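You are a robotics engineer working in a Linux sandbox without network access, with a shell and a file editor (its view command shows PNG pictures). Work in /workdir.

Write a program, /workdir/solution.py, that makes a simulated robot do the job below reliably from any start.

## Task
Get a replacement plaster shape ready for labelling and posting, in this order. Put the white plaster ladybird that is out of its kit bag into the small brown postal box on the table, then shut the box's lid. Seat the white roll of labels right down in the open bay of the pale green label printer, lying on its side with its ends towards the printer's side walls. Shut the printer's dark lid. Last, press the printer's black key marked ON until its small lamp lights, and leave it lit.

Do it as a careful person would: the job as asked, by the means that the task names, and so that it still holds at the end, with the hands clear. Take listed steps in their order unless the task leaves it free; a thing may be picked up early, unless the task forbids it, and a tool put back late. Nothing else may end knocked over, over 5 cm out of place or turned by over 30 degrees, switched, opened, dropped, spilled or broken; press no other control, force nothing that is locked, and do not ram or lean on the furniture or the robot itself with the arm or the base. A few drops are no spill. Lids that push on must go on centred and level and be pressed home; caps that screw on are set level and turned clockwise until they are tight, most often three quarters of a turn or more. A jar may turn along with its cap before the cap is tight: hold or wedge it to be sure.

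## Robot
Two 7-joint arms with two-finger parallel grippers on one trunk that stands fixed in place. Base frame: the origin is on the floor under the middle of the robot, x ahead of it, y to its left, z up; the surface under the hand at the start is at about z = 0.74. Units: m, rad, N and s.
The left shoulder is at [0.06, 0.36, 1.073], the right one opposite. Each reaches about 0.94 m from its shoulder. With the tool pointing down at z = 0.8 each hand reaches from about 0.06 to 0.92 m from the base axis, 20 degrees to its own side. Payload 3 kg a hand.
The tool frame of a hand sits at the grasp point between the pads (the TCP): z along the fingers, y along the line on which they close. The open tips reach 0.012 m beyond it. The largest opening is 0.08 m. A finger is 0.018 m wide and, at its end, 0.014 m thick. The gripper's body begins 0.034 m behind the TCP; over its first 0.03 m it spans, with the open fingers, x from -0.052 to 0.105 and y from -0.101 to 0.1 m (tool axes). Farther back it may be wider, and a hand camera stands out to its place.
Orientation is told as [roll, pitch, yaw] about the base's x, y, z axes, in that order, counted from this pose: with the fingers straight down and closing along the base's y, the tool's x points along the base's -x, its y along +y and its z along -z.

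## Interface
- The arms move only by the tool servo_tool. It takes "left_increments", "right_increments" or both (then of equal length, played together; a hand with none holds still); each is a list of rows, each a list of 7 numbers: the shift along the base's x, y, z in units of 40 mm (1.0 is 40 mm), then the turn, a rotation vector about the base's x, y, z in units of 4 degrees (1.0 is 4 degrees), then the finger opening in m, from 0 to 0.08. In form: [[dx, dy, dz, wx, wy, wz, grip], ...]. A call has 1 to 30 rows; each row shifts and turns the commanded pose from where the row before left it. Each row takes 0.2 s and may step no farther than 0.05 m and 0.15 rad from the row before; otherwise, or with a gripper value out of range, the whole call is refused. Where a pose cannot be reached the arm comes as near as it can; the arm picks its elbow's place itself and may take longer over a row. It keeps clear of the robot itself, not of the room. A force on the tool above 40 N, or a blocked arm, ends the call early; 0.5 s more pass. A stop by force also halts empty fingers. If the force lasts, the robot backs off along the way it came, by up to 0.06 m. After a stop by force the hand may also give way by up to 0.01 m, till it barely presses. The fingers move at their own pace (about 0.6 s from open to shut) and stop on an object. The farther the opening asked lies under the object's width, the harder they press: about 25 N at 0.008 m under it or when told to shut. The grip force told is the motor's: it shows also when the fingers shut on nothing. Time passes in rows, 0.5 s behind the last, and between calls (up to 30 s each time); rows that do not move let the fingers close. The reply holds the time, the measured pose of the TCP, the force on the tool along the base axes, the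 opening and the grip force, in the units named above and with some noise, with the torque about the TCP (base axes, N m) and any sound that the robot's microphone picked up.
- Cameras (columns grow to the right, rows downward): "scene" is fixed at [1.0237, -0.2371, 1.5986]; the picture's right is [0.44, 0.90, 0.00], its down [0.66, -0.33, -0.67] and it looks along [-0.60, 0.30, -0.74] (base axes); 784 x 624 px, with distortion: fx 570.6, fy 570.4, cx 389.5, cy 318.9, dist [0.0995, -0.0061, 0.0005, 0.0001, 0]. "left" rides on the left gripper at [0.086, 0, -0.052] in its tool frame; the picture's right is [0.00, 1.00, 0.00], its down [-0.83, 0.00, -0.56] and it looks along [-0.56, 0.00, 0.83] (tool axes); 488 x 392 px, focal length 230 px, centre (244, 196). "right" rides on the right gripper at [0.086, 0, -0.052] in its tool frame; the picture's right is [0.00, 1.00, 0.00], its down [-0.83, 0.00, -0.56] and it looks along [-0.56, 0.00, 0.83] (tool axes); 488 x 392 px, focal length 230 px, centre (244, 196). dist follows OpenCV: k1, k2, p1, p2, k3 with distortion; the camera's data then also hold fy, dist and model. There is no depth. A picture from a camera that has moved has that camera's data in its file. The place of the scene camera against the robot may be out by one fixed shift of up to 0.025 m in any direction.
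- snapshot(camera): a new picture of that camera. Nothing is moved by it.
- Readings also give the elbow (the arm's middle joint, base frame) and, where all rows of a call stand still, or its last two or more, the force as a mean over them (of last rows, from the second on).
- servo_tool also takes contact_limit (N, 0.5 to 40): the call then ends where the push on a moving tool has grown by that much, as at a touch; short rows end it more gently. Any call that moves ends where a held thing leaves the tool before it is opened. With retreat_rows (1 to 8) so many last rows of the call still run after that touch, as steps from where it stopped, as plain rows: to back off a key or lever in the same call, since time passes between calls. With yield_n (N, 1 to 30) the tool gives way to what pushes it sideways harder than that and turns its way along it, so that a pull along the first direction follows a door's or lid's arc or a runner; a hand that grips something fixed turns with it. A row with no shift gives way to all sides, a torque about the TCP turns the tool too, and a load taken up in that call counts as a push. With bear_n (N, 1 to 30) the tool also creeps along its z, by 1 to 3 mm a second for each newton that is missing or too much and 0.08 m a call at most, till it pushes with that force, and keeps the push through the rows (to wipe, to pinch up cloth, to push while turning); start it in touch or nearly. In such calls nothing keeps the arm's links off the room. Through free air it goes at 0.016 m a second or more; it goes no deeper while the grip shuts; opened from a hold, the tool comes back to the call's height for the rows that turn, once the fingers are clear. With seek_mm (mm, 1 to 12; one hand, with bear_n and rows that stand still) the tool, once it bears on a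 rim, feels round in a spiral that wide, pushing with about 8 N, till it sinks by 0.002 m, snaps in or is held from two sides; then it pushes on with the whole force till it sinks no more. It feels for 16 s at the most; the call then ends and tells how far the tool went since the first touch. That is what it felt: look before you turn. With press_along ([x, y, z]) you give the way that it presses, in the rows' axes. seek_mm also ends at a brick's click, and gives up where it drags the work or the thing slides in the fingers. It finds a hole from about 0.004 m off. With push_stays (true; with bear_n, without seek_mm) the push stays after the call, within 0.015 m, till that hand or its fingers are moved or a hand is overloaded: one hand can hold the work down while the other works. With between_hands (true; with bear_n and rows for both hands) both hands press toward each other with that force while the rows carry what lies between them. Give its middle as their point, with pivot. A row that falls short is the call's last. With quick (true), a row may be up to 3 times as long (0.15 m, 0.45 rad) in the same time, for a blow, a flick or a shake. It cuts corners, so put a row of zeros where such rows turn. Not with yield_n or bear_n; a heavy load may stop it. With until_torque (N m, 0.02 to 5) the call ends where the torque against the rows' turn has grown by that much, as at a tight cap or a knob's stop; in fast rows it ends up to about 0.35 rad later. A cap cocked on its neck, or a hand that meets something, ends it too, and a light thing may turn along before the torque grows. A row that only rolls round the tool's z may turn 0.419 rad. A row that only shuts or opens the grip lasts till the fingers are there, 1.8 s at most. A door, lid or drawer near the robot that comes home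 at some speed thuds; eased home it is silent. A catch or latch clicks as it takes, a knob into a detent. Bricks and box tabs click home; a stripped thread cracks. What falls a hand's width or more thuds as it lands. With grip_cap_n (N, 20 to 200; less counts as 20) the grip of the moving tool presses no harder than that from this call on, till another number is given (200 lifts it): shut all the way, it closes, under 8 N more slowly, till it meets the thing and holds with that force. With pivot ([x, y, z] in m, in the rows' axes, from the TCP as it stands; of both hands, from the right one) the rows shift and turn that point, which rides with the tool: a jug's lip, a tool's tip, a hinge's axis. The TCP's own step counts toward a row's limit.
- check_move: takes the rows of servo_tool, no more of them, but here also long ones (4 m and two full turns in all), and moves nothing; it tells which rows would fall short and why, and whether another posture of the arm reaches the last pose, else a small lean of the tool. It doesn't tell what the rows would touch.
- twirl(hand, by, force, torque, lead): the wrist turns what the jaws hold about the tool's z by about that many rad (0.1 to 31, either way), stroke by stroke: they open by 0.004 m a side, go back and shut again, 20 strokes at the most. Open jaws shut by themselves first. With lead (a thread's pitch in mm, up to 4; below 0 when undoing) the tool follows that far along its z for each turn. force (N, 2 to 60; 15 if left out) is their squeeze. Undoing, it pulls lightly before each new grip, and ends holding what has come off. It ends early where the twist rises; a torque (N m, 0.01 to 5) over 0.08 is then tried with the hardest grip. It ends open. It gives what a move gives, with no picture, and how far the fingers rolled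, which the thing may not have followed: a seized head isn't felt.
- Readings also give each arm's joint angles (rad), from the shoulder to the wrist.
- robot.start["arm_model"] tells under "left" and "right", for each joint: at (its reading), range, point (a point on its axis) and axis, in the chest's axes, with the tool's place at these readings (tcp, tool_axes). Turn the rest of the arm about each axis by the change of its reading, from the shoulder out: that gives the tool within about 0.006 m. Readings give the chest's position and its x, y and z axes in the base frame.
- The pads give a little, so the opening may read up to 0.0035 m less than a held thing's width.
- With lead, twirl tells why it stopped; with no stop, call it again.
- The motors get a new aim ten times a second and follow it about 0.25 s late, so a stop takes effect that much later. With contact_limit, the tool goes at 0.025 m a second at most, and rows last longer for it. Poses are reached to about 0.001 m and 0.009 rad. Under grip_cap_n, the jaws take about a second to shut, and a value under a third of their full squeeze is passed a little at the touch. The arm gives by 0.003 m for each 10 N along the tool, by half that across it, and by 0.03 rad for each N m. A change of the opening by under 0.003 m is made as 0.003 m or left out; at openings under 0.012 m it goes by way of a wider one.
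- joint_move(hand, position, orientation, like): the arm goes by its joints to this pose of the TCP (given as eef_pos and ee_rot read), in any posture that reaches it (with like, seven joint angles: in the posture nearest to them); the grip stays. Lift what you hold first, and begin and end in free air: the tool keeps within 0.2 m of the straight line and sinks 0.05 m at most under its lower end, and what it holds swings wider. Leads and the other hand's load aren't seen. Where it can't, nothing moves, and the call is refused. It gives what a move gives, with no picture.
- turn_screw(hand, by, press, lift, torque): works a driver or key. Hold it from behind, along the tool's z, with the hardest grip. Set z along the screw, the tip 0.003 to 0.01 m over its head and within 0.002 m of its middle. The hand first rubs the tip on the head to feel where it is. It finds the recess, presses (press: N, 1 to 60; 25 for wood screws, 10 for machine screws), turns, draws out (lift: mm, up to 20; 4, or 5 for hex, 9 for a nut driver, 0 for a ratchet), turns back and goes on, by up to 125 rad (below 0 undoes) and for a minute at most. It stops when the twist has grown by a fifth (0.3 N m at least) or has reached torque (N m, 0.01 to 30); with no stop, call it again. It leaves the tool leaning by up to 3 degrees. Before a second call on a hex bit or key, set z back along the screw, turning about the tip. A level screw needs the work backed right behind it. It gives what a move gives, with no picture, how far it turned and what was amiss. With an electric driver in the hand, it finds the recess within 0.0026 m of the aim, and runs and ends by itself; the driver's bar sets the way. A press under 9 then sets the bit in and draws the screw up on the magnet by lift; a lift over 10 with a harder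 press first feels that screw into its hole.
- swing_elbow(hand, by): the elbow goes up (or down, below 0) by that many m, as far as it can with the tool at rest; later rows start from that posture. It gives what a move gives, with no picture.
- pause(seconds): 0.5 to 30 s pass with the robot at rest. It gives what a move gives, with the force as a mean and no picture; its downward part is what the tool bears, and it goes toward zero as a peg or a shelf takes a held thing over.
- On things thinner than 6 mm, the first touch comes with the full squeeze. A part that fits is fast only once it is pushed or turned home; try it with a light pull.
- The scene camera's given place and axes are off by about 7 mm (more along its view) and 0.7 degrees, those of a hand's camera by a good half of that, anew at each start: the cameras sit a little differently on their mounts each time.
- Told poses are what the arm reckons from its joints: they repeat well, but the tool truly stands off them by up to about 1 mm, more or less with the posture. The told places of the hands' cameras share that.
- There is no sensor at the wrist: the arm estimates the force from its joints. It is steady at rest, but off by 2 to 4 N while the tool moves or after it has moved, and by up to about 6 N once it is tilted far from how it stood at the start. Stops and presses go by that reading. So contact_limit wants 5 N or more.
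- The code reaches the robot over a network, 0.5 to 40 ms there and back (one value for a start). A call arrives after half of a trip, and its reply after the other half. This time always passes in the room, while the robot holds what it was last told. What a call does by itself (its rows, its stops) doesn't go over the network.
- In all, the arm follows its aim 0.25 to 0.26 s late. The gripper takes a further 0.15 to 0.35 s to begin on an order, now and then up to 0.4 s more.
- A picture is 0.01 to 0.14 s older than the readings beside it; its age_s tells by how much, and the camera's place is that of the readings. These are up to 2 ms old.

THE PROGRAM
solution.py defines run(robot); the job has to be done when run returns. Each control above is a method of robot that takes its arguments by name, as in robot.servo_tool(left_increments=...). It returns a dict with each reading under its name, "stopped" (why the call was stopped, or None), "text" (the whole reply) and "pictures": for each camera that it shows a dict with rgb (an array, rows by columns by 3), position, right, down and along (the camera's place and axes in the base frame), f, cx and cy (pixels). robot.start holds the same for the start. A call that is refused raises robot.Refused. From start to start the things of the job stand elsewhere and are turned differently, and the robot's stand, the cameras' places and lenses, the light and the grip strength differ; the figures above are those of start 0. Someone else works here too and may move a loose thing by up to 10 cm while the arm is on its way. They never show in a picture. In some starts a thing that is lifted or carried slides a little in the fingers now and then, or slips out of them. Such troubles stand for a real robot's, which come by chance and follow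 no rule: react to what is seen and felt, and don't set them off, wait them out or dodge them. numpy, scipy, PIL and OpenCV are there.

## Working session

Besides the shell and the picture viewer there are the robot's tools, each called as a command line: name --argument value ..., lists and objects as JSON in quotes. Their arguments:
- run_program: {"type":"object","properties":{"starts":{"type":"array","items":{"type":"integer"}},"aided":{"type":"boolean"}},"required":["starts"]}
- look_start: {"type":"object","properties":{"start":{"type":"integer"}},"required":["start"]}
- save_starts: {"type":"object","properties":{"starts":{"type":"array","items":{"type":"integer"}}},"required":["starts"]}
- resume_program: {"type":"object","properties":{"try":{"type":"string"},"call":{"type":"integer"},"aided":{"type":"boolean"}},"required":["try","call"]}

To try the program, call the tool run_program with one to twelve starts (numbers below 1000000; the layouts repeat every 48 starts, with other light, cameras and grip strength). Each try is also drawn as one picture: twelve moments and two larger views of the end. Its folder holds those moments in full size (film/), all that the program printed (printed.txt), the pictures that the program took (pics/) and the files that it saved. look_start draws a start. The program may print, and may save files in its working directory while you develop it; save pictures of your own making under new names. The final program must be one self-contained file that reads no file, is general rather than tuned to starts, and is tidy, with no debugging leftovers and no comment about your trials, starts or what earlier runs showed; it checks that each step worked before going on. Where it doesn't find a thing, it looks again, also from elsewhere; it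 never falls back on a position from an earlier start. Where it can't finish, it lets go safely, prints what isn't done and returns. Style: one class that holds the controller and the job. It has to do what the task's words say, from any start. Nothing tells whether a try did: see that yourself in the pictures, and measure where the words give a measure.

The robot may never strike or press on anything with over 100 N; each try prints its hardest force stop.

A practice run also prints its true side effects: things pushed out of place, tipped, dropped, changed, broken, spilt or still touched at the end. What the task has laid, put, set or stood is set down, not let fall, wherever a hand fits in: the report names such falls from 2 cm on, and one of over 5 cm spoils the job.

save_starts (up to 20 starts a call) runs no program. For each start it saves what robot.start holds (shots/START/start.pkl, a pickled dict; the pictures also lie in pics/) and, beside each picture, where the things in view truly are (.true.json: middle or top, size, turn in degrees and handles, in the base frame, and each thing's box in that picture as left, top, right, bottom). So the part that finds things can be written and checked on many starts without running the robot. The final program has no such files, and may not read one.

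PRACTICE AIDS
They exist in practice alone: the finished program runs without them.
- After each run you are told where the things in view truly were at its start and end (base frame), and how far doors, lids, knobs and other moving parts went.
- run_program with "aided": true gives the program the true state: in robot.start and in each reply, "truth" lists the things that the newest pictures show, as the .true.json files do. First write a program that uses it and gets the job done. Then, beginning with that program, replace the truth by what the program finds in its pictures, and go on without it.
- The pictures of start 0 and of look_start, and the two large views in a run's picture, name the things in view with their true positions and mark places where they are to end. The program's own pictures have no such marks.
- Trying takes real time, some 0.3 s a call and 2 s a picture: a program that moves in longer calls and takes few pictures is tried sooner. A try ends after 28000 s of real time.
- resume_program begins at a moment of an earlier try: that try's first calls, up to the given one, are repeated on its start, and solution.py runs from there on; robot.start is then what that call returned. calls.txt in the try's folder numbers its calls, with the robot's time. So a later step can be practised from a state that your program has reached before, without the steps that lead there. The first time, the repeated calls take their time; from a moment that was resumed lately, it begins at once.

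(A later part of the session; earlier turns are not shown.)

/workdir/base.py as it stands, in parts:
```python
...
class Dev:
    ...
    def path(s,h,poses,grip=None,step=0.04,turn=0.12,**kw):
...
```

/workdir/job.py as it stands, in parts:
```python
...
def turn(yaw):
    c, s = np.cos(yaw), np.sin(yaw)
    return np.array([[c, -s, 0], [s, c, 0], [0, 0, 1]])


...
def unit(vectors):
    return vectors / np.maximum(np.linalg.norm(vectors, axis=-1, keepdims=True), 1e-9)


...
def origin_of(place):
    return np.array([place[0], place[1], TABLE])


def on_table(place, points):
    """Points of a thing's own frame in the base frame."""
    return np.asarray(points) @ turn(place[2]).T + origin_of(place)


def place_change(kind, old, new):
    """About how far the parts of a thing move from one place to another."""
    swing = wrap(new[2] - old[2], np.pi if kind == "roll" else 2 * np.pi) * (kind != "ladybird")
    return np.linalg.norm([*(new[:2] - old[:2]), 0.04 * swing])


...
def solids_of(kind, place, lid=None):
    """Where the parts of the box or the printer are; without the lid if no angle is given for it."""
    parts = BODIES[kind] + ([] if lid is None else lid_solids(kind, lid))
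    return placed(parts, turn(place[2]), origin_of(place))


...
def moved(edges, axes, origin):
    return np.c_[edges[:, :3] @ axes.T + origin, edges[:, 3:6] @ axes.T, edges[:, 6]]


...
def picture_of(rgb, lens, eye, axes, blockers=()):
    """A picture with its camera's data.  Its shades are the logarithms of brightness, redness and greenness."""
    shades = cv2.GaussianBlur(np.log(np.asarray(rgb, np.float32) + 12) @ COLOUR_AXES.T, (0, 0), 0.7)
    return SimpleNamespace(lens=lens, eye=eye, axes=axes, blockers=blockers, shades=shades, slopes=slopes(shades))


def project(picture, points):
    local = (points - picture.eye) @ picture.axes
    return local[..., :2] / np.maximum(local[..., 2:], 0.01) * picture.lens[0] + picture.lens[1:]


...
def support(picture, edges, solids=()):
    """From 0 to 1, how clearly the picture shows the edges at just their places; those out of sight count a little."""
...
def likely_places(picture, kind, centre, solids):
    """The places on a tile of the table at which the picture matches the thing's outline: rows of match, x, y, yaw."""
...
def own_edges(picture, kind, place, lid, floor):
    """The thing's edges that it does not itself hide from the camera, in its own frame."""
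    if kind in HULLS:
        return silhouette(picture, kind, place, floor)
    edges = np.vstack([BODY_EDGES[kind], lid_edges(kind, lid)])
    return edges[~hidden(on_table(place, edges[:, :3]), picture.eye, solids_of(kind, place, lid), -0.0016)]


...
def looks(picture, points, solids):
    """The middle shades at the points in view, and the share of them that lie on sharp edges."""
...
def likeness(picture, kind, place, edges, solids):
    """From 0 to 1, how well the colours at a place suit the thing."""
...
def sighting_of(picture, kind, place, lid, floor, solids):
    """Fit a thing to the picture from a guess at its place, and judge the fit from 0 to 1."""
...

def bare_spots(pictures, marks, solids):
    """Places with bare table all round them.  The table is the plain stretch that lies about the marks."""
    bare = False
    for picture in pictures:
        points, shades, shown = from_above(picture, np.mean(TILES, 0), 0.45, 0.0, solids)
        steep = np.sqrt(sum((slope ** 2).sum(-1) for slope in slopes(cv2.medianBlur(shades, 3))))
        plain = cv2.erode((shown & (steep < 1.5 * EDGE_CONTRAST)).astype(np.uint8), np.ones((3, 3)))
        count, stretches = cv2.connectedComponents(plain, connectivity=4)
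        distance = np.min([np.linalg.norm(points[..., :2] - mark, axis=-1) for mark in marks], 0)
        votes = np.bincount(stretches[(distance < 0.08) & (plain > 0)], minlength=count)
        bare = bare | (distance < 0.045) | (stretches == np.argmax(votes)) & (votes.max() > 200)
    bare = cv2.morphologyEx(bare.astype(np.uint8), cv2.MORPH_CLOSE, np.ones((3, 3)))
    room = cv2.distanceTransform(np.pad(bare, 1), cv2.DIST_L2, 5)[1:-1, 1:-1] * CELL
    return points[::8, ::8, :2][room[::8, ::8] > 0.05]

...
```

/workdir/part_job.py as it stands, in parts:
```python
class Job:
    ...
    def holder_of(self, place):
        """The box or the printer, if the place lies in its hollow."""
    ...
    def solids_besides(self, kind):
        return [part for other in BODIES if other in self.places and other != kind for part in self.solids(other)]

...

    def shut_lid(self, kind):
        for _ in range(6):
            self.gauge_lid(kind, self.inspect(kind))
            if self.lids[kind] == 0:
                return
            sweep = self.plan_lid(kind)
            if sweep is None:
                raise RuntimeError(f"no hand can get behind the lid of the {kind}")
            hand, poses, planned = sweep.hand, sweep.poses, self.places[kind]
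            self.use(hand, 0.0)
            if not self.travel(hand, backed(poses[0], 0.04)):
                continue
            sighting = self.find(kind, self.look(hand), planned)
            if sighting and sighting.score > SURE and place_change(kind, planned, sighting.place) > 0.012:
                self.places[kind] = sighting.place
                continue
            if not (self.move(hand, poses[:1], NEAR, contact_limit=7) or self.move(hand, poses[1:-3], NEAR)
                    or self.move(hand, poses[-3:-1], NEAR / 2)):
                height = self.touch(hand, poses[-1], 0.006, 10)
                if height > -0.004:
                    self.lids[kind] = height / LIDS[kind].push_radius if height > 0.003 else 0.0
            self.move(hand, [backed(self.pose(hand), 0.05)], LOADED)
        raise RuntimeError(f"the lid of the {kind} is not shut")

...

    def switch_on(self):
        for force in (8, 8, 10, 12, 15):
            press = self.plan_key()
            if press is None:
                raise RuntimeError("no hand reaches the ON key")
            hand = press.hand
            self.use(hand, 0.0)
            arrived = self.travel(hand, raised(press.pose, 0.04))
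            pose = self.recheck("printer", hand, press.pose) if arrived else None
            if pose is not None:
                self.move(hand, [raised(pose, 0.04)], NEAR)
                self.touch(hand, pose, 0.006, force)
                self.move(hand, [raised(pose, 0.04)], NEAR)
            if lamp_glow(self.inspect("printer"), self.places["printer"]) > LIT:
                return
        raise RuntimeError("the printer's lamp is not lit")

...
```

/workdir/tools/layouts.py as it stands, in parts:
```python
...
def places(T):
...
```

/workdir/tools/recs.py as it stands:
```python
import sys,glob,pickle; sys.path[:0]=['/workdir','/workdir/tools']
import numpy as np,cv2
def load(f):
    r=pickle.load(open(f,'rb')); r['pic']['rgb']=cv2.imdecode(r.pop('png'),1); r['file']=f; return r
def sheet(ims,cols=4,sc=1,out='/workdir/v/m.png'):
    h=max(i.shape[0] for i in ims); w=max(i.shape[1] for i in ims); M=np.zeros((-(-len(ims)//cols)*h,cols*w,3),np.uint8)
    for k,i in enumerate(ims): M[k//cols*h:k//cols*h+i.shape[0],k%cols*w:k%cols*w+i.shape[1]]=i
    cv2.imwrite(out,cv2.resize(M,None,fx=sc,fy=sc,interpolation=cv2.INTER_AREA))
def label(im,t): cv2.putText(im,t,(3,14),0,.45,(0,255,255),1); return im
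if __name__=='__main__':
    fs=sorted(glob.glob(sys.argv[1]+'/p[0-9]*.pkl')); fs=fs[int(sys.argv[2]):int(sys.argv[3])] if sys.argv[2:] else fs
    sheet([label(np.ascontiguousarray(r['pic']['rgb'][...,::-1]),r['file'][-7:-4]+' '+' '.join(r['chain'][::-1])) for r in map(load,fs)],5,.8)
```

View /workdir/v/m.png

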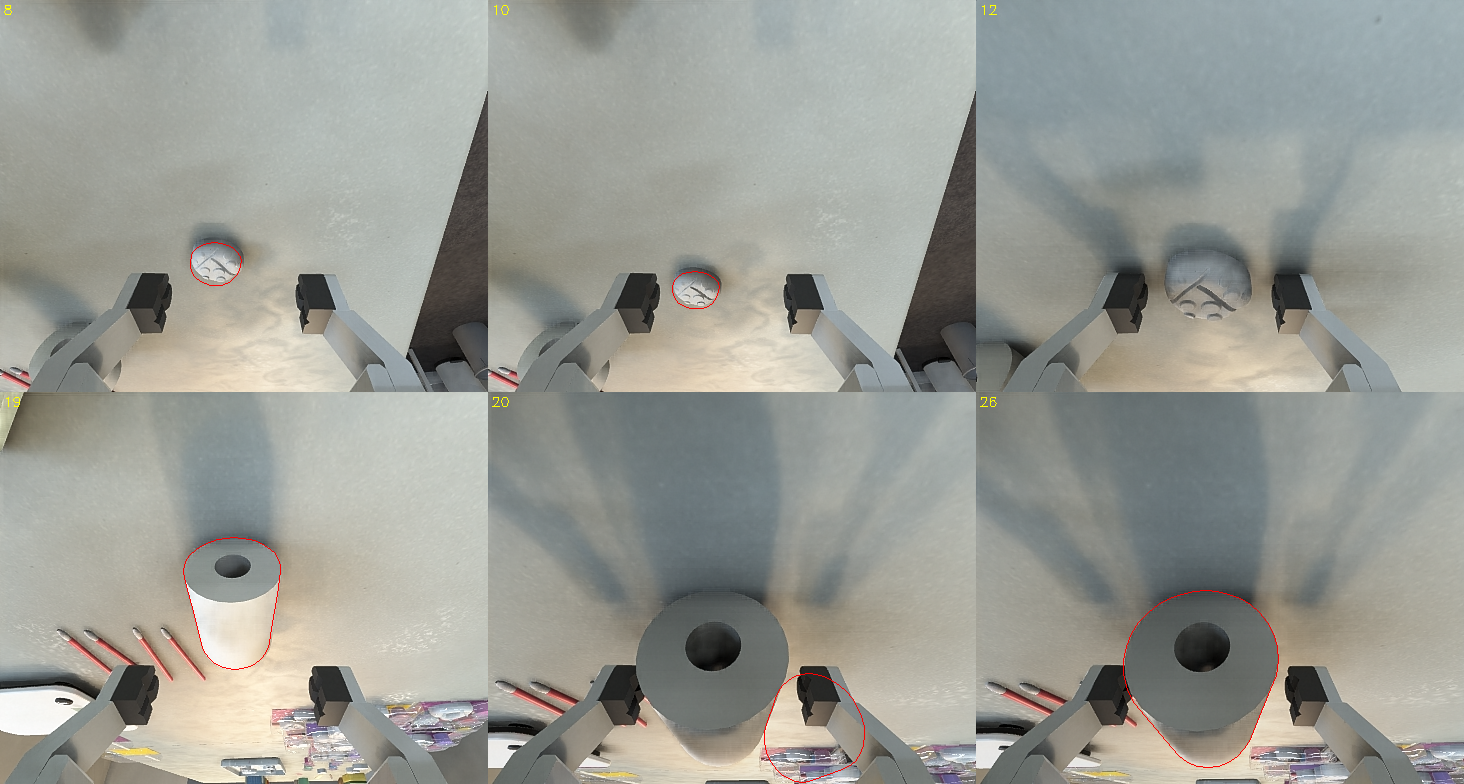

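```bash
cd /workdir; cat > tools/near.py <<'E'
"""Scores of the small things at their true places, and at places where they are not, in all logged close views."""
import sys,glob,pickle; sys.path[:0]=['/workdir','/workdir/tools']
from recs import load; from job import *; from layouts import places
import multiprocessing as mp
def pic(r):
    d=r['pic']; return picture_of(d['rgb'],np.array([d['f'],d['cx']-.5,d['cy']-.5]),r['eye'],r['axes'],r['blockers'])
def parts(p,kind,pl,floor,solids):
    s=sighting_of(p,kind,pl,None,floor,solids); e=moved(own_edges(p,kind,s.place,None,floor),turn(s.place[2]),origin_of(s.place))
    return s.score,support(p,e,solids),likeness(p,kind,s.place,e,solids),place_change(kind,pl,s.place)
def do(f):
    r=load(f); out=[]
    if 'eye' not in r or 'survey' in r['chain']: return out
    for kind in r['kinds']:
        if kind not in HULLS: continue
        t=places(r['truth']).get(kind)
        if t is None: continue
        j=Job(SimpleNamespace(start={'left_width':.08,'right_width':.08})); j.places=dict(r['places']); j.lids=r['lids']
        solids=j.solids_besides(kind); h=j.holder_of(t); p=pic(r); where=('close' if 'close_on' in r['chain'] else 'hover' if 'recheck' in r['chain'] else 'view')+('_in' if h else '')
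        out.append((kind,where,True,f,*parts(p,kind,t,HOLLOWS[h].floor if h else 0,solids)))
        rng=np.random.default_rng(hash(f)%1000)
        for _ in range(3):
            a=rng.uniform(0,6.3); q=t+[*(rng.uniform(.03,.08)*np.array([np.cos(a),np.sin(a)])),rng.uniform(-.5,.5)]
            if not j.holder_of(q): out.append((kind,where,False,f,*parts(p,kind,q,0,solids)))
    return out
if __name__=='__main__':
    fs=[f for f in sorted(glob.glob('runs/*/p[0-9]*.pkl')) if int(f[5:8])>=11]
    with mp.Pool(2) as P: R=[x for o in P.map(do,fs,8) for x in o]
    pickle.dump(R,open('/tmp/near.pkl','wb'))
    np.set_printoptions(precision=2,suppress=True,linewidth=200)
    for k in HULLS:
        for w in ('view','view_in','hover','close'):
            for true in (True,False):
                A=np.array([x[4:] for x in R if x[:3]==(k,w,true) and (true or x[7]<.012)])
                if len(A):
                    q=(0,2,10,50) if true else (50,90,99,100)
                    print(k,w,true,len(A),'score',np.percentile(A[:,0],q),'support',np.percentile(A[:,1],q),'like',np.percentile(A[:,2],q))
E
OMP_NUM_THREADS=1 OPENBLAS_NUM_THREADS=1 python tools/near.py
```

```text
roll view True 139 score [0.74 0.76 0.81 0.97] support [0.74 0.76 0.81 0.97] like [0.99 1.   1.   1.  ]
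roll view False 386 score [0.09 0.22 0.35 0.36] support [0.09 0.24 0.35 0.56] like [0.93 1.   1.   1.  ]
roll view_in True 56 score [0.63 0.68 0.8  0.92] support [0.68 0.73 0.82 0.92] like [0.77 0.96 1.   1.  ]
roll view_in False 149 score [0.03 0.22 0.53 0.57] support [0.16 0.44 0.61 0.63] like [0.48 0.97 1.   1.  ]
roll hover True 83 score [0.45 0.58 0.8  0.97] support [0.45 0.77 0.83 0.97] like [0.65 0.76 0.99 1.  ]
roll hover False 229 score [0.08 0.22 0.31 0.39] support [0.09 0.23 0.31 0.42] like [0.93 1.   1.   1.  ]
roll close True 70 score [0.31 0.4  0.5  0.84] support [0.58 0.62 0.71 0.85] like [0.48 0.61 0.67 1.  ]
roll close False 184 score [0.1  0.22 0.36 0.38] support [0.12 0.24 0.38 0.52] like [0.92 1.   1.   1.  ]
ladybird view True 71 score [0.   0.08 0.72 0.97] support [0.   0.22 0.79 0.98] like [0.   0.08 0.78 1.  ]
ladybird view False 210 score [0.05 0.12 0.24 0.26] support [0.07 0.2  0.41 0.45] like [0.85 0.91 1.   1.  ]
ladybird view_in True 61 score [0.   0.01 0.93 0.99] support [0.   0.16 0.98 0.99] like [0.   0.01 0.94 1.  ]
ladybird view_in False 50 score [0.   0.04 0.2  0.21] support [0.06 0.46 0.58 0.6 ] like [0.   0.61 0.88 0.88]
ladybird hover True 75 score [0.1  0.29 0.63 0.85] support [0.14 0.52 0.63 0.85] like [0.5  0.64 1.   1.  ]
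ladybird hover False 223 score [0.06 0.14 0.23 0.25] support [0.09 0.2  0.3  0.34] like [0.84 0.95 1.   1.  ]
ladybird close True 52 score [0.   0.   0.22 0.68] support [0.35 0.42 0.51 0.68] like [0.   0.   0.44 1.  ]
ladybird close False 152 score [0.06 0.17 0.27 0.29] support [0.11 0.22 0.37 0.43] like [0.76 1.   1.   1.  ]
```

```bash
cd /workdir; OMP_NUM_THREADS=1 python - <<'E'
import sys,pickle; sys.path[:0]=['/workdir','/workdir/tools']
from near import *; from recs import *
R=pickle.load(open('/tmp/near.pkl','rb'))
B=[x for x in R if x[2] and x[4]<.6 and x[1]!='close']
ims=[]
for x in B:
    r=load(x[3]); t=places(r['truth'])[x[0]]; T=r['truth'][{'roll':'label roll','ladybird':'plaster ladybird'}[x[0]]]
    print(x[0],x[1],x[3],np.round(x[4:],2),T['centre'],T['tilt'],r['chain'][:3],r['found'][x[0]])
    im=np.ascontiguousarray(r['pic']['rgb'][...,::-1]); p=pic(r); px=project(p,on_table(t,HULLS[x[0]])).astype(np.float32); cv2.polylines(im,[cv2.convexHull(px).astype(int)],True,(0,0,255),1)
    ims.append(label(im,x[3][5:]))
sheet(ims,5,.8)
E
```

```text
ladybird hover runs/011_start10/p009.pkl [0.1  0.14 0.75 0.  ] [0.76, 0.239, 0.746] 0 ['watch', 'recheck', 'pick'] (array([7.65999029e-01, 2.26694620e-01, 9.83463917e-06]), np.float64(1.169007298965782))
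ladybird hover runs/012_start59/p012.pkl [0.48 0.62 0.78 0.  ] [0.881, 0.185, 0.746] 0 ['watch', 'recheck', 'pick'] (array([8.81415685e-01, 1.85518162e-01, 1.86027308e-06]), np.float64(0.7893795309901195))
roll hover runs/012_start67/p016.pkl [0.52 0.79 0.65 0.  ] [0.764, 0.074, 0.764] 0 ['watch', 'recheck', 'pick'] (array([0.76521609, 0.07382387, 1.34856774]), np.float64(0.6487455322139004))
ladybird view runs/020_start73/p011.pkl [0.21 0.99 0.21 0.01] [0.958, 0.177, 0.746] 180 ['watch', 'inspect', 'pack_ladybird'] None
ladybird view runs/020_start73/p012.pkl [0.25 0.99 0.25 0.01] [0.958, 0.177, 0.746] 180 ['watch', 'inspect', 'pack_ladybird'] None
ladybird view runs/020_start73/p025.pkl [0. 0. 0. 0.] [0.958, 0.177, 0.746] 180 ['watch', 'inspect', 'pack_ladybird'] None
ladybird view runs/020_start73/p038.pkl [0. 0. 0. 0.] [0.958, 0.177, 0.746] 180 ['watch', 'inspect', 'pack_ladybird'] None
ladybird view_in runs/020_start76/p010.pkl [0.14 0.82 0.16 0.  ] [0.582, 0.031, 0.758] 180 ['watch', 'inspect', 'pack_ladybird'] None
ladybird view_in runs/020_start76/p011.pkl [0.04 0.83 0.04 0.  ] [0.582, 0.031, 0.758] 180 ['watch', 'inspect', 'pack_ladybird'] None
ladybird view_in runs/020_start76/p024.pkl [0. 0. 0. 0.] [0.582, 0.031, 0.758] 180 ['watch', 'inspect', 'pack_ladybird'] None
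ladybird view_in runs/020_start76/p037.pkl [0. 0. 0. 0.] [0.582, 0.031, 0.758] 180 ['watch', 'inspect', 'pack_ladybird'] None
ladybird view runs/022_start81/p010.pkl [0.59 0.59 1.   0.  ] [0.627, 0.12, 0.746] 0 ['watch', 'pick', 'pack_ladybird'] (array([6.26189925e-01, 1.18443798e-01, 2.09487938e-06]), np.float64(0.5928192798648412))
ladybird view runs/022_start81/p011.pkl [0.54 0.54 1.   0.  ] [0.627, 0.12, 0.746] 0 ['watch', 'pick', 'pack_ladybird'] (array([6.26845940e-01, 1.17593882e-01, 2.51705858e-06]), np.float64(0.6912943904755274))
ladybird hover runs/022_start87/p009.pkl [0.27 0.54 0.5  0.  ] [0.652, 0.052, 0.746] 0 ['watch', 'recheck', 'pick'] (array([ 6.57995809e-01,  5.58572571e-02, -6.89714212e-07]), np.float64(0.5306538287164484))
ladybird hover runs/022_start87/p010.pkl [0.3  0.55 0.55 0.  ] [0.652, 0.052, 0.746] 0 ['watch', 'recheck', 'pick'] (array([ 6.57532399e-01,  5.60112644e-02, -5.14513956e-07]), np.float64(0.624056146499548))
ladybird hover runs/022_start93/p011.pkl [0.51 0.51 1.   0.  ] [0.819, 0.045, 0.746] 0 ['watch', 'recheck', 'pick'] (array([ 8.22023986e-01,  4.14561680e-02, -8.07335032e-07]), np.float64(0.6136406408964998))
ladybird hover runs/022_start93/p012.pkl [0.53 0.53 1.   0.  ] [0.819, 0.045, 0.746] 0 ['watch', 'recheck', 'pick'] (array([ 8.21704517e-01,  4.15634284e-02, -8.51797747e-07]), np.float64(0.6816219122808189))
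roll hover runs/022_start94/p021.pkl [0.45 0.45 1.   0.01] [0.751, 0.071, 0.764] 36 ['watch', 'recheck', 'pick'] (array([0.7434919 , 0.06070368, 0.85089266]), np.float64(0.964722165204411))
```

View /workdir/v/m.png

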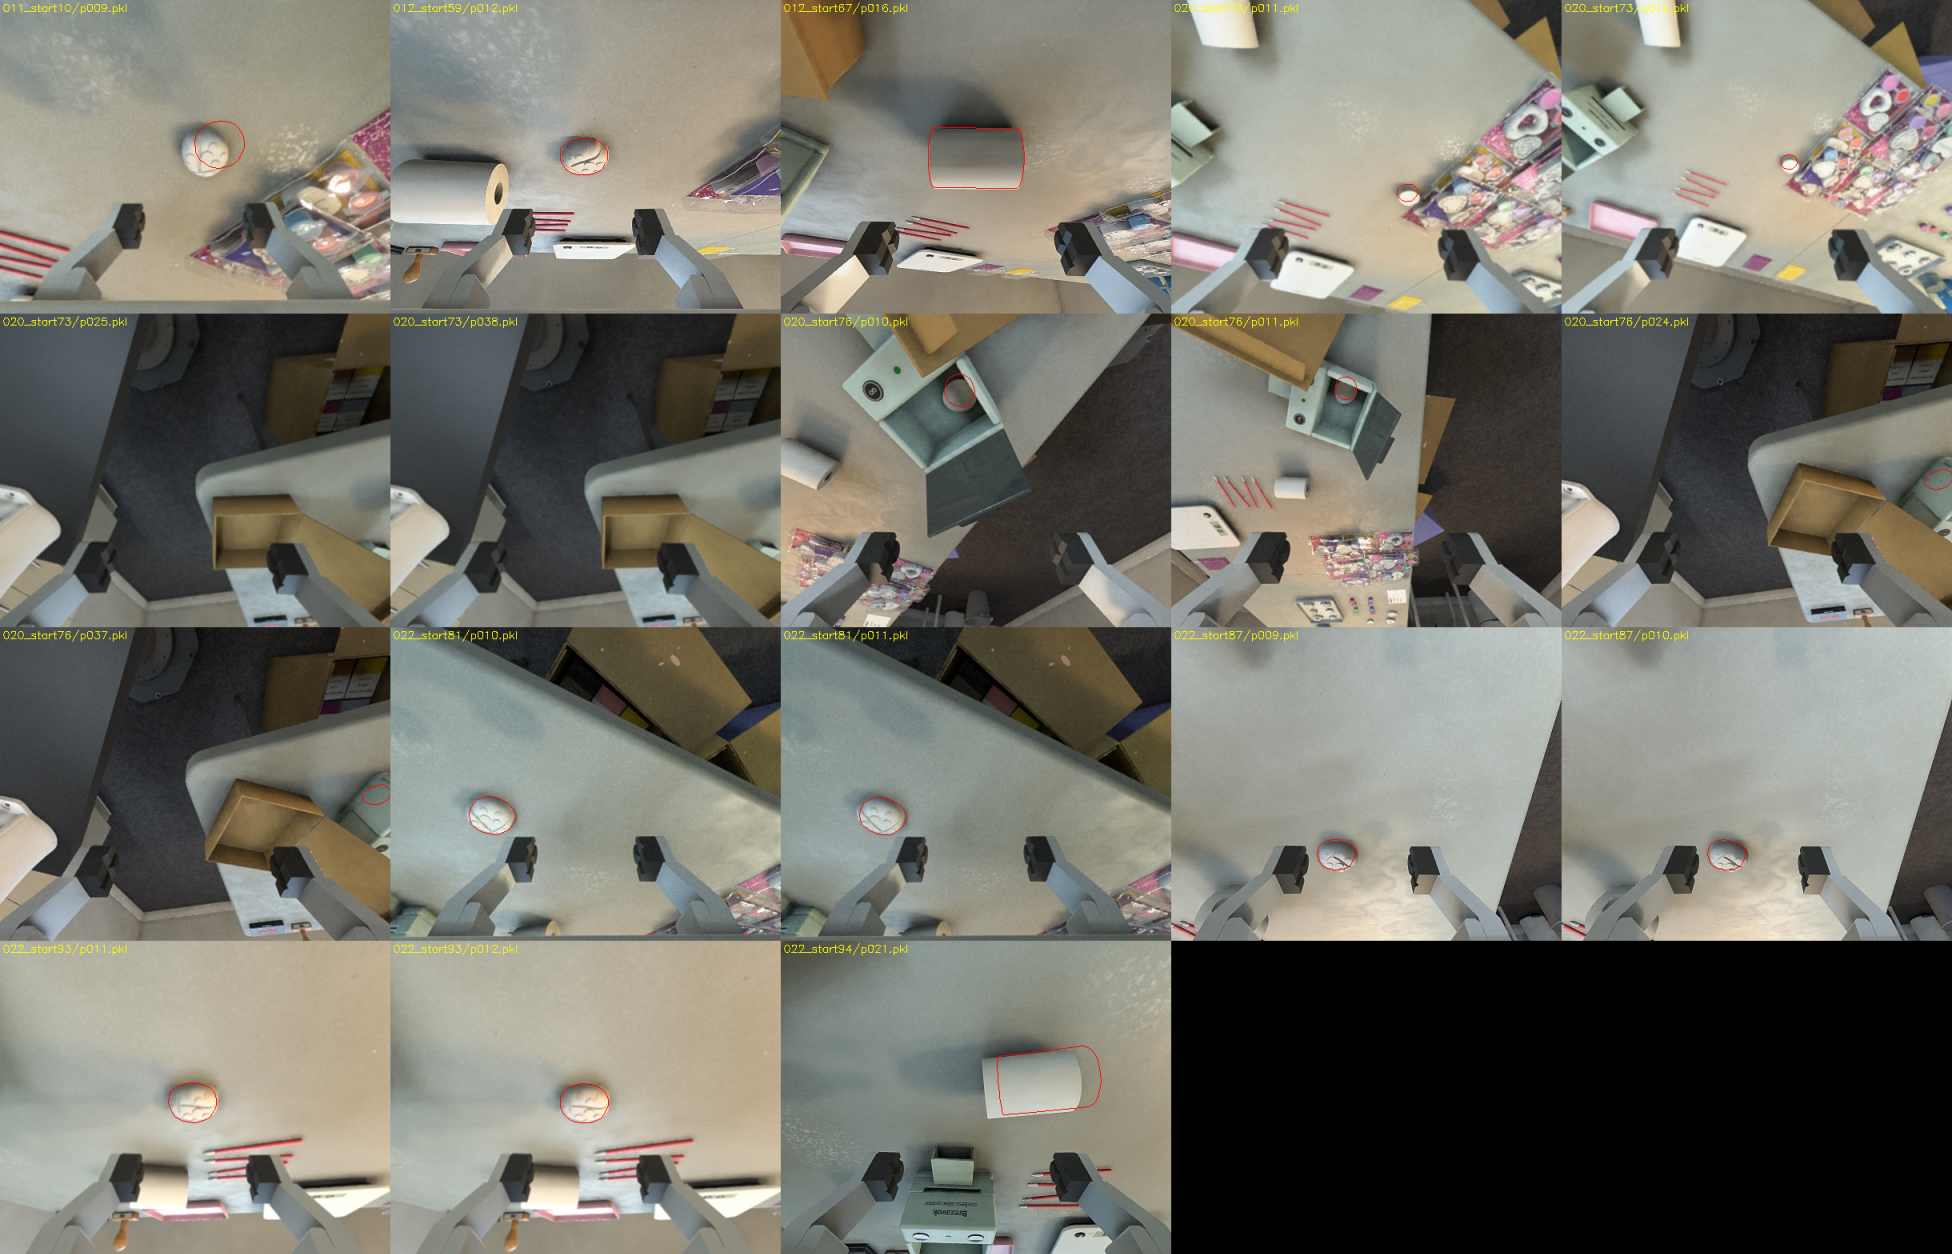

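```bash
cd /workdir; cat > tools/lbfalse.py <<'E'
import sys,glob,pickle; sys.path[:0]=['/workdir','/workdir/tools']
from near import *
def feats(p,place,solids):
    edges=moved(own_edges(p,'ladybird',place,None,0),turn(place[2]),origin_of(place)); outline=edges[:,:3]; middle=outline.mean(0)
    light,red,green,busy=looks(p,np.vstack([middle+(outline-middle)*k for k in (.25,.5,.75)]),solids)
    outward=unit((outline-middle)*[1,1,0]); around=looks(p,np.vstack([outline+outward*k for k in (.008,.014,.02)]),solids)
    white=ramp(abs(red-.04),.32,.16)*ramp(abs(green-.025),.1,.04)
    return support(p,edges,solids),white,around[3],light-around[0],busy
def do(f):
    r=load(f); out=[]
    if 'eye' not in r or not ('survey' in r['chain'] or 'ladybird' in r['kinds']): return out
    P=places(r['known']); t=P.get('ladybird')
    if t is None or 'box' not in P or 'printer' not in P: return out
    j=Job(SimpleNamespace(start={'left_width':.08,'right_width':.08})); j.places={k:P[k] for k in BODIES}; j.lids=r['lids']
    solids=j.solids_besides('ladybird'); p=pic(r)
    tiles=TILES if 'survey' in r['chain'] else [t[:2],t[:2]+[.1,.1]]
    m=np.vstack([likely_places(p,'ladybird',tile,solids) for tile in tiles])
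    for g in m[np.argsort(-m[:,0])][:24,1:]:
        s=sighting_of(p,'ladybird',g,None,0,solids)
        out.append((f,s.place,np.linalg.norm(s.place[:2]-t[:2])<.015,*feats(p,s.place,solids)))
    return out
if __name__=='__main__':
    fs=[f for f in sorted(glob.glob('runs/*/p[0-9]*.pkl')) if int(f[5:8])>=11]
    with mp.Pool(2) as P: R=[x for o in P.map(do,fs,8) for x in o]
    pickle.dump(R,open('/tmp/lbf.pkl','wb'))
E
time OMP_NUM_THREADS=1 OPENBLAS_NUM_THREADS=1 python tools/lbfalse.py; python - <<'E'
import pickle,numpy as np
R=pickle.load(open('/tmp/lbf.pkl','rb')); A=np.array([x[2:] for x in R],float); print(len(A),A[:,0].sum())
ramp=lambda v,b,g: np.clip(np.nan_to_num((v-b)/(g-b)),0,1)
F=A[A[:,0]==0]; T=A[A[:,0]==1]
for bad,good in ((.4,.08),(.45,.2),(.5,.25),(.55,.3),(.6,.3),(.65,.35)):
    sc=lambda A:A[:,1]*A[:,2]*ramp(A[:,3],bad,good)*ramp(A[:,4],-.3,.05)
    print(bad,good,np.round(np.sort(sc(F))[::-1][:14],2),np.round(np.percentile(sc(T),(2,5,10,50)),2))
base=F[:,1]*F[:,2]*ramp(F[:,4],-.3,.05)
for lo,hi in ((0,.1),(.1,.2),(.2,.3),(.3,.4),(.4,.5),(.5,.6),(.6,.7),(.7,1)):
    b=base[(F[:,3]>=lo)&(F[:,3]<hi)]; print(lo,hi,len(b),np.round(np.sort(b)[::-1][:8],2))
print(np.round(np.sort(T[:,3])[::-1][:30],2))
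E
```

```text
12661 719.0
0.4 0.08 [0.74 0.74 0.7  0.67 0.67 0.64 0.63 0.62 0.61 0.61 0.6  0.59 0.59 0.59] [0.13 0.21 0.5  0.83]
0.45 0.2 [0.75 0.75 0.73 0.73 0.71 0.71 0.71 0.7  0.7  0.7  0.7  0.7  0.69 0.69] [0.17 0.26 0.53 0.84]
0.5 0.25 [0.75 0.75 0.73 0.73 0.72 0.71 0.71 0.71 0.7  0.7  0.7  0.7  0.7  0.7 ] [0.19 0.29 0.55 0.84]
0.55 0.3 [0.8  0.75 0.75 0.73 0.73 0.72 0.72 0.71 0.71 0.71 0.71 0.7  0.7  0.7 ] [0.19 0.29 0.56 0.85]
0.6 0.3 [0.83 0.75 0.75 0.73 0.73 0.72 0.72 0.72 0.71 0.71 0.71 0.7  0.7  0.7 ] [0.19 0.29 0.57 0.85]
0.65 0.35 [0.99 0.81 0.78 0.77 0.76 0.75 0.75 0.73 0.73 0.72 0.72 0.72 0.71 0.71] [0.19 0.29 0.58 0.85]
0 0.1 3383 [0.75 0.75 0.7  0.7  0.7  0.66 0.61 0.61]
0.1 0.2 2720 [0.73 0.73 0.71 0.71 0.7  0.7  0.69 0.69]
0.2 0.3 1844 [0.72 0.72 0.71 0.7  0.69 0.69 0.68 0.67]
0.3 0.4 984 [0.99 0.82 0.81 0.78 0.77 0.76 0.76 0.75]
0.4 0.5 632 [0.99 0.99 0.99 0.99 0.99 0.97 0.96 0.95]
0.5 0.6 575 [0.99 0.95 0.94 0.92 0.89 0.89 0.89 0.86]
0.6 0.7 770 [0.95 0.95 0.95 0.94 0.94 0.91 0.91 0.9 ]
0.7 1 1028 [0.95 0.94 0.94 0.94 0.93 0.92 0.92 0.92]
[0.42 0.41 0.39 0.38 0.37 0.36 0.36 0.35 0.35 0.33 0.33 0.33 0.33 0.33
 0.3  0.3  0.28 0.24 0.22 0.22 0.21 0.21 0.2  0.19 0.19 0.16 0.16 0.16
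 0.15 0.15]
real	1m48.222s
user	3m30.933s
sys	0m1.431s
```

```bash
cd /workdir; cat > /tmp/v.py <<'E'
import sys,pickle; sys.path[:0]=['/workdir','/workdir/tools']
from near import *; from recs import *
R=pickle.load(open('/tmp/lbf.pkl','rb'))
base=lambda x:x[3]*x[4]*ramp(x[6],-.3,.05)
def crop(x):
    r=load(x[0]); im=np.ascontiguousarray(r['pic']['rgb'][...,::-1]); p=pic(r); px=project(p,on_table(x[1],HULLS['ladybird'])).astype(np.float32)
    c=px.mean(0); s=max(np.ptp(px[:,0]),20)*2.2; k=75/s; M=np.array([[k,0,75-k*c[0]],[0,k,75-k*c[1]]])
    im=cv2.warpAffine(im,M,(150,150)); cv2.polylines(im,[cv2.convexHull((px*k+M[:,2]).astype(np.float32)).astype(int)],True,(0,0,255),1)
    return label(im,'%.2f b%.2f %s'%(base(x),x[5],x[0][14:].replace('/p0','.')[:-4]))
def top(L,n):
    o=[];seen=set()
    for x in sorted(L,key=lambda x:-base(x)):
        if x[0][:17] not in seen: seen.add(x[0][:17]); o.append(x)
    return o[:n]
F=[x for x in R if not x[2]]
L=top([x for x in F if x[5]<.3],24)+top([x for x in F if .3<=x[5]<.5],24)+top([x for x in R if x[2] and x[5]>.14],12)
sheet([crop(x) for x in L],12,1)
E
OMP_NUM_THREADS=1 python /tmp/v.py
```

```text
(no output)
```

View /workdir/v/m.png

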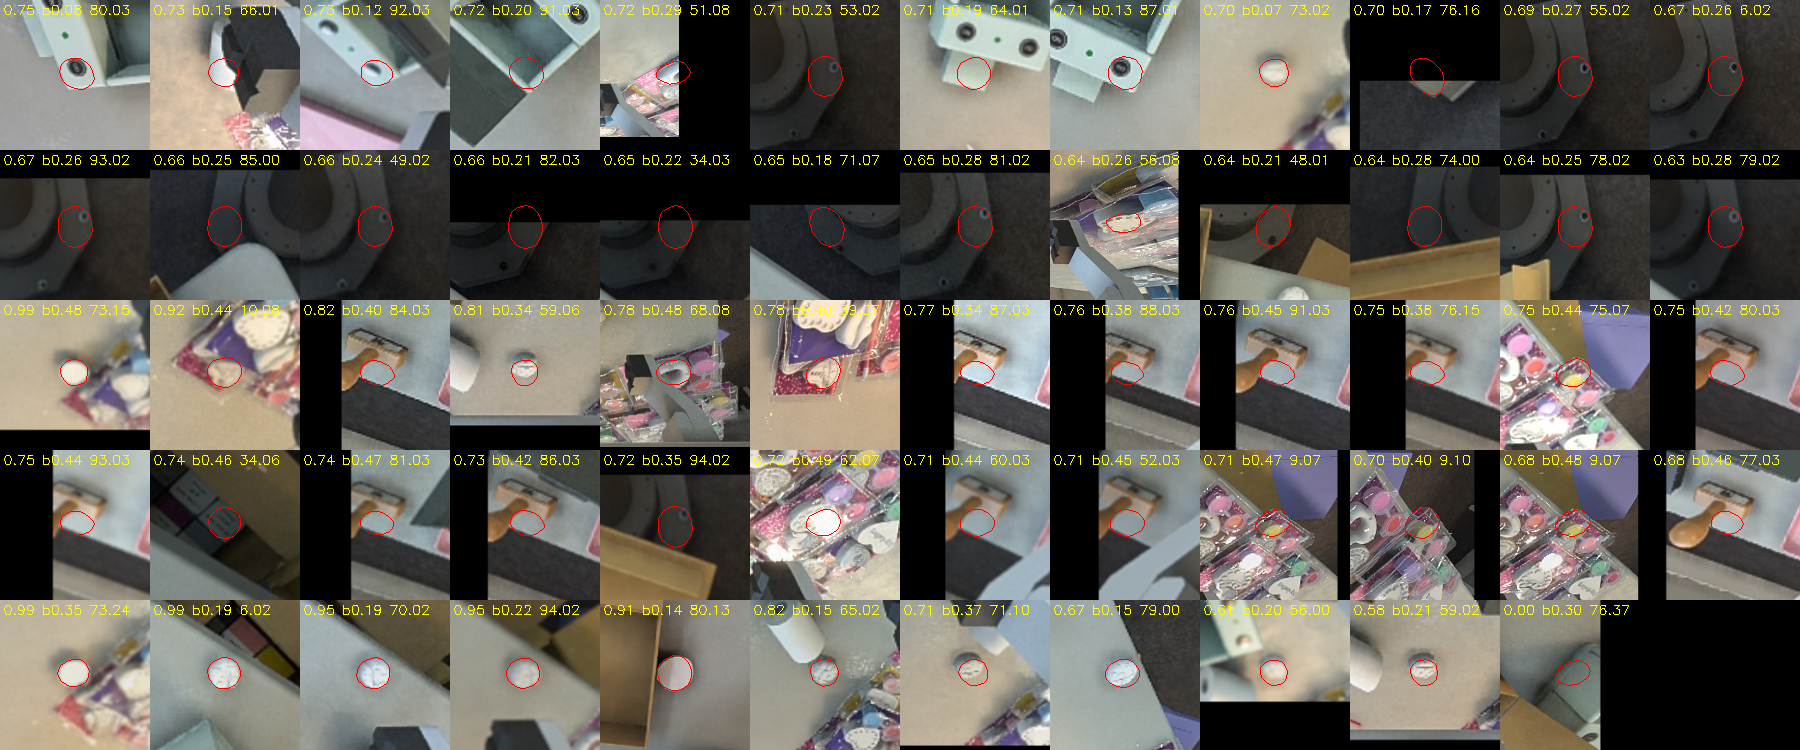

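```bash
cd /workdir; cat > tools/dist.py <<'E'
"""Disturbances seen in the logs: from, to, and room to the nearest non-bare cell."""
import sys,glob,pickle; sys.path[:0]=['/workdir','/workdir/tools']
from near import *; import job, inspect as I
src=I.getsource(bare_spots).replace('def bare_spots','def room_map'); src=src[:src.rindex('    return')]+'    return points,room\n'; exec(src,job.__dict__)
for d in sorted(glob.glob('runs/0*')):
    if int(d[5:8])<11 or d[5:8] in('020','021','014','015','016','017','018'): continue
    fs=sorted(glob.glob(d+'/p[0-9]*.pkl'))
    if len(fs)<10: continue
    rs=[pickle.load(open(f,'rb')) for f in fs]; last={}; ev=[]
    if not rs[0]['truth']: continue
    first=places(rs[3]['known'])
    for n,r in enumerate(rs):
        P=places(r['truth']); 
        if r['held']: last={k:v for k,v in last.items() if k in BODIES}; continue
        for k,v in P.items():
            if k in last and np.linalg.norm(v[:2]-last[k][:2])>.006 and not (k in HULLS and r['chain'][-1] in('shut_lid','switch_on')):
                if ev and ev[-1][0]==k and ev[-1][3]>=n-3: ev[-1][2]=v; ev[-1][3]=n
                else: ev.append([k,last[k],v,n,r['chain'][::-1]])
            last[k]=v
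    ev=[e for e in ev if np.linalg.norm(e[1][:2]-e[2][:2])>.02]
    if ev:
        solids=[s for k in BODIES for s in solids_of(k,first[k],LIDS[k].open)]
        pts,room=job.room_map([pic(load(f)) for f in fs[:4]],[first[k][:2] for k in HULLS],solids)
        for k,a,b,n,c in ev:
            i=np.unravel_index(np.argmin(np.linalg.norm(pts[...,:2]-b[:2],axis=-1)),room.shape)
            print(d[5:],k,np.round(a,2),np.round(b,2),'%.3f'%np.linalg.norm(a[:2]-b[:2]),'room %.3f'%room[i],n,c[:3])
E
OMP_NUM_THREADS=1 python tools/dist.py
```

```text
011_start10 ladybird [0.77 0.22 1.59] [0.75 0.27 1.62] 0.052 room 0.041 10 ['pack_ladybird', 'pick', 'recheck']
011_start10 roll [ 0.77 -0.07  2.57] [ 0.77 -0.19  1.54] 0.118 room 0.055 23 ['load_roll', 'inspect', 'watch']
011_start41 roll [ 0.87 -0.08  0.84] [ 0.63 -0.25  0.99] 0.300 room 0.052 18 ['load_roll', 'inspect', 'watch']
012_start59 roll [0.83 0.1  0.77] [ 0.63 -0.09  0.77] 0.276 room 0.057 22 ['load_roll', 'inspect', 'watch']
012_start65 ladybird [0.84 0.18 1.1 ] [0.88 0.09 0.99] 0.097 room 0.076 9 ['pack_ladybird', 'pick', 'recheck']
012_start66 roll [0.9  0.11 0.21] [0.82 0.22 0.02] 0.129 room 0.060 19 ['load_roll', 'inspect', 'watch']
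013_start34 roll [ 0.9   0.09 -1.17] [ 0.8   0.1  -0.61] 0.106 room 0.046 28 ['load_roll', 'inspect', 'watch']
019_start53 roll [ 0.86  0.19 -0.3 ] [ 0.79  0.22 -0.52] 0.077 room 0.021 17 ['load_roll', 'move_roll', 'pick']
019_start53 roll [ 0.79  0.22 -0.52] [ 0.72  0.2  -0.52] 0.069 room 0.065 22 ['load_roll', 'inspect', 'watch']
019_start55 roll [0.76 0.08 0.75] [ 0.7  -0.01  0.73] 0.113 room 0.053 19 ['load_roll', 'inspect', 'watch']
019_start55 roll [ 0.7  -0.01  0.73] [ 0.76 -0.13 -1.38] 0.135 room 0.000 23 ['load_roll', 'inspect', 'watch']
019_start82 roll [ 0.91  0.07 -1.17] [ 0.8   0.13 -0.84] 0.124 room 0.070 19 ['load_roll', 'inspect', 'watch']
022_start81 ladybird [0.63 0.2  1.8 ] [0.63 0.12 1.78] 0.084 room 0.097 9 ['pack_ladybird', 'pick', 'close_on']
022_start87 ladybird [ 0.58  0.03 -0.24] [ 0.65  0.05 -0.16] 0.078 room 0.152 9 ['pack_ladybird', 'pick', 'recheck']
022_start87 roll [ 0.8  -0.01 -2.51] [ 0.72  0.03 -2.51] 0.081 room 0.117 27 ['load_roll', 'inspect', 'watch']
022_start88 roll [ 0.83 -0.13 -3.05] [ 0.76 -0.08  1.68] 0.084 room 0.037 17 ['load_roll', 'pick', 'close_on']
022_start92 roll [ 0.77  0.04 -1.1 ] [ 0.67  0.01 -0.4 ] 0.099 room 0.053 22 ['load_roll', 'inspect', 'watch']
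022_start93 roll [ 0.86 -0.1  -2.81] [ 0.74 -0.14 -2.81] 0.118 room 0.101 23 ['load_roll', 'inspect', 'watch']
022_start94 roll [ 0.89  0.08 -2.76] [ 0.76  0.08 -2.27] 0.128 room 0.055 22 ['load_roll', 'inspect', 'watch']
022_start94 roll [ 0.76  0.08 -2.27] [ 0.72  0.03 -2.27] 0.068 room 0.074 26 ['load_roll', 'inspect', 'watch']
```

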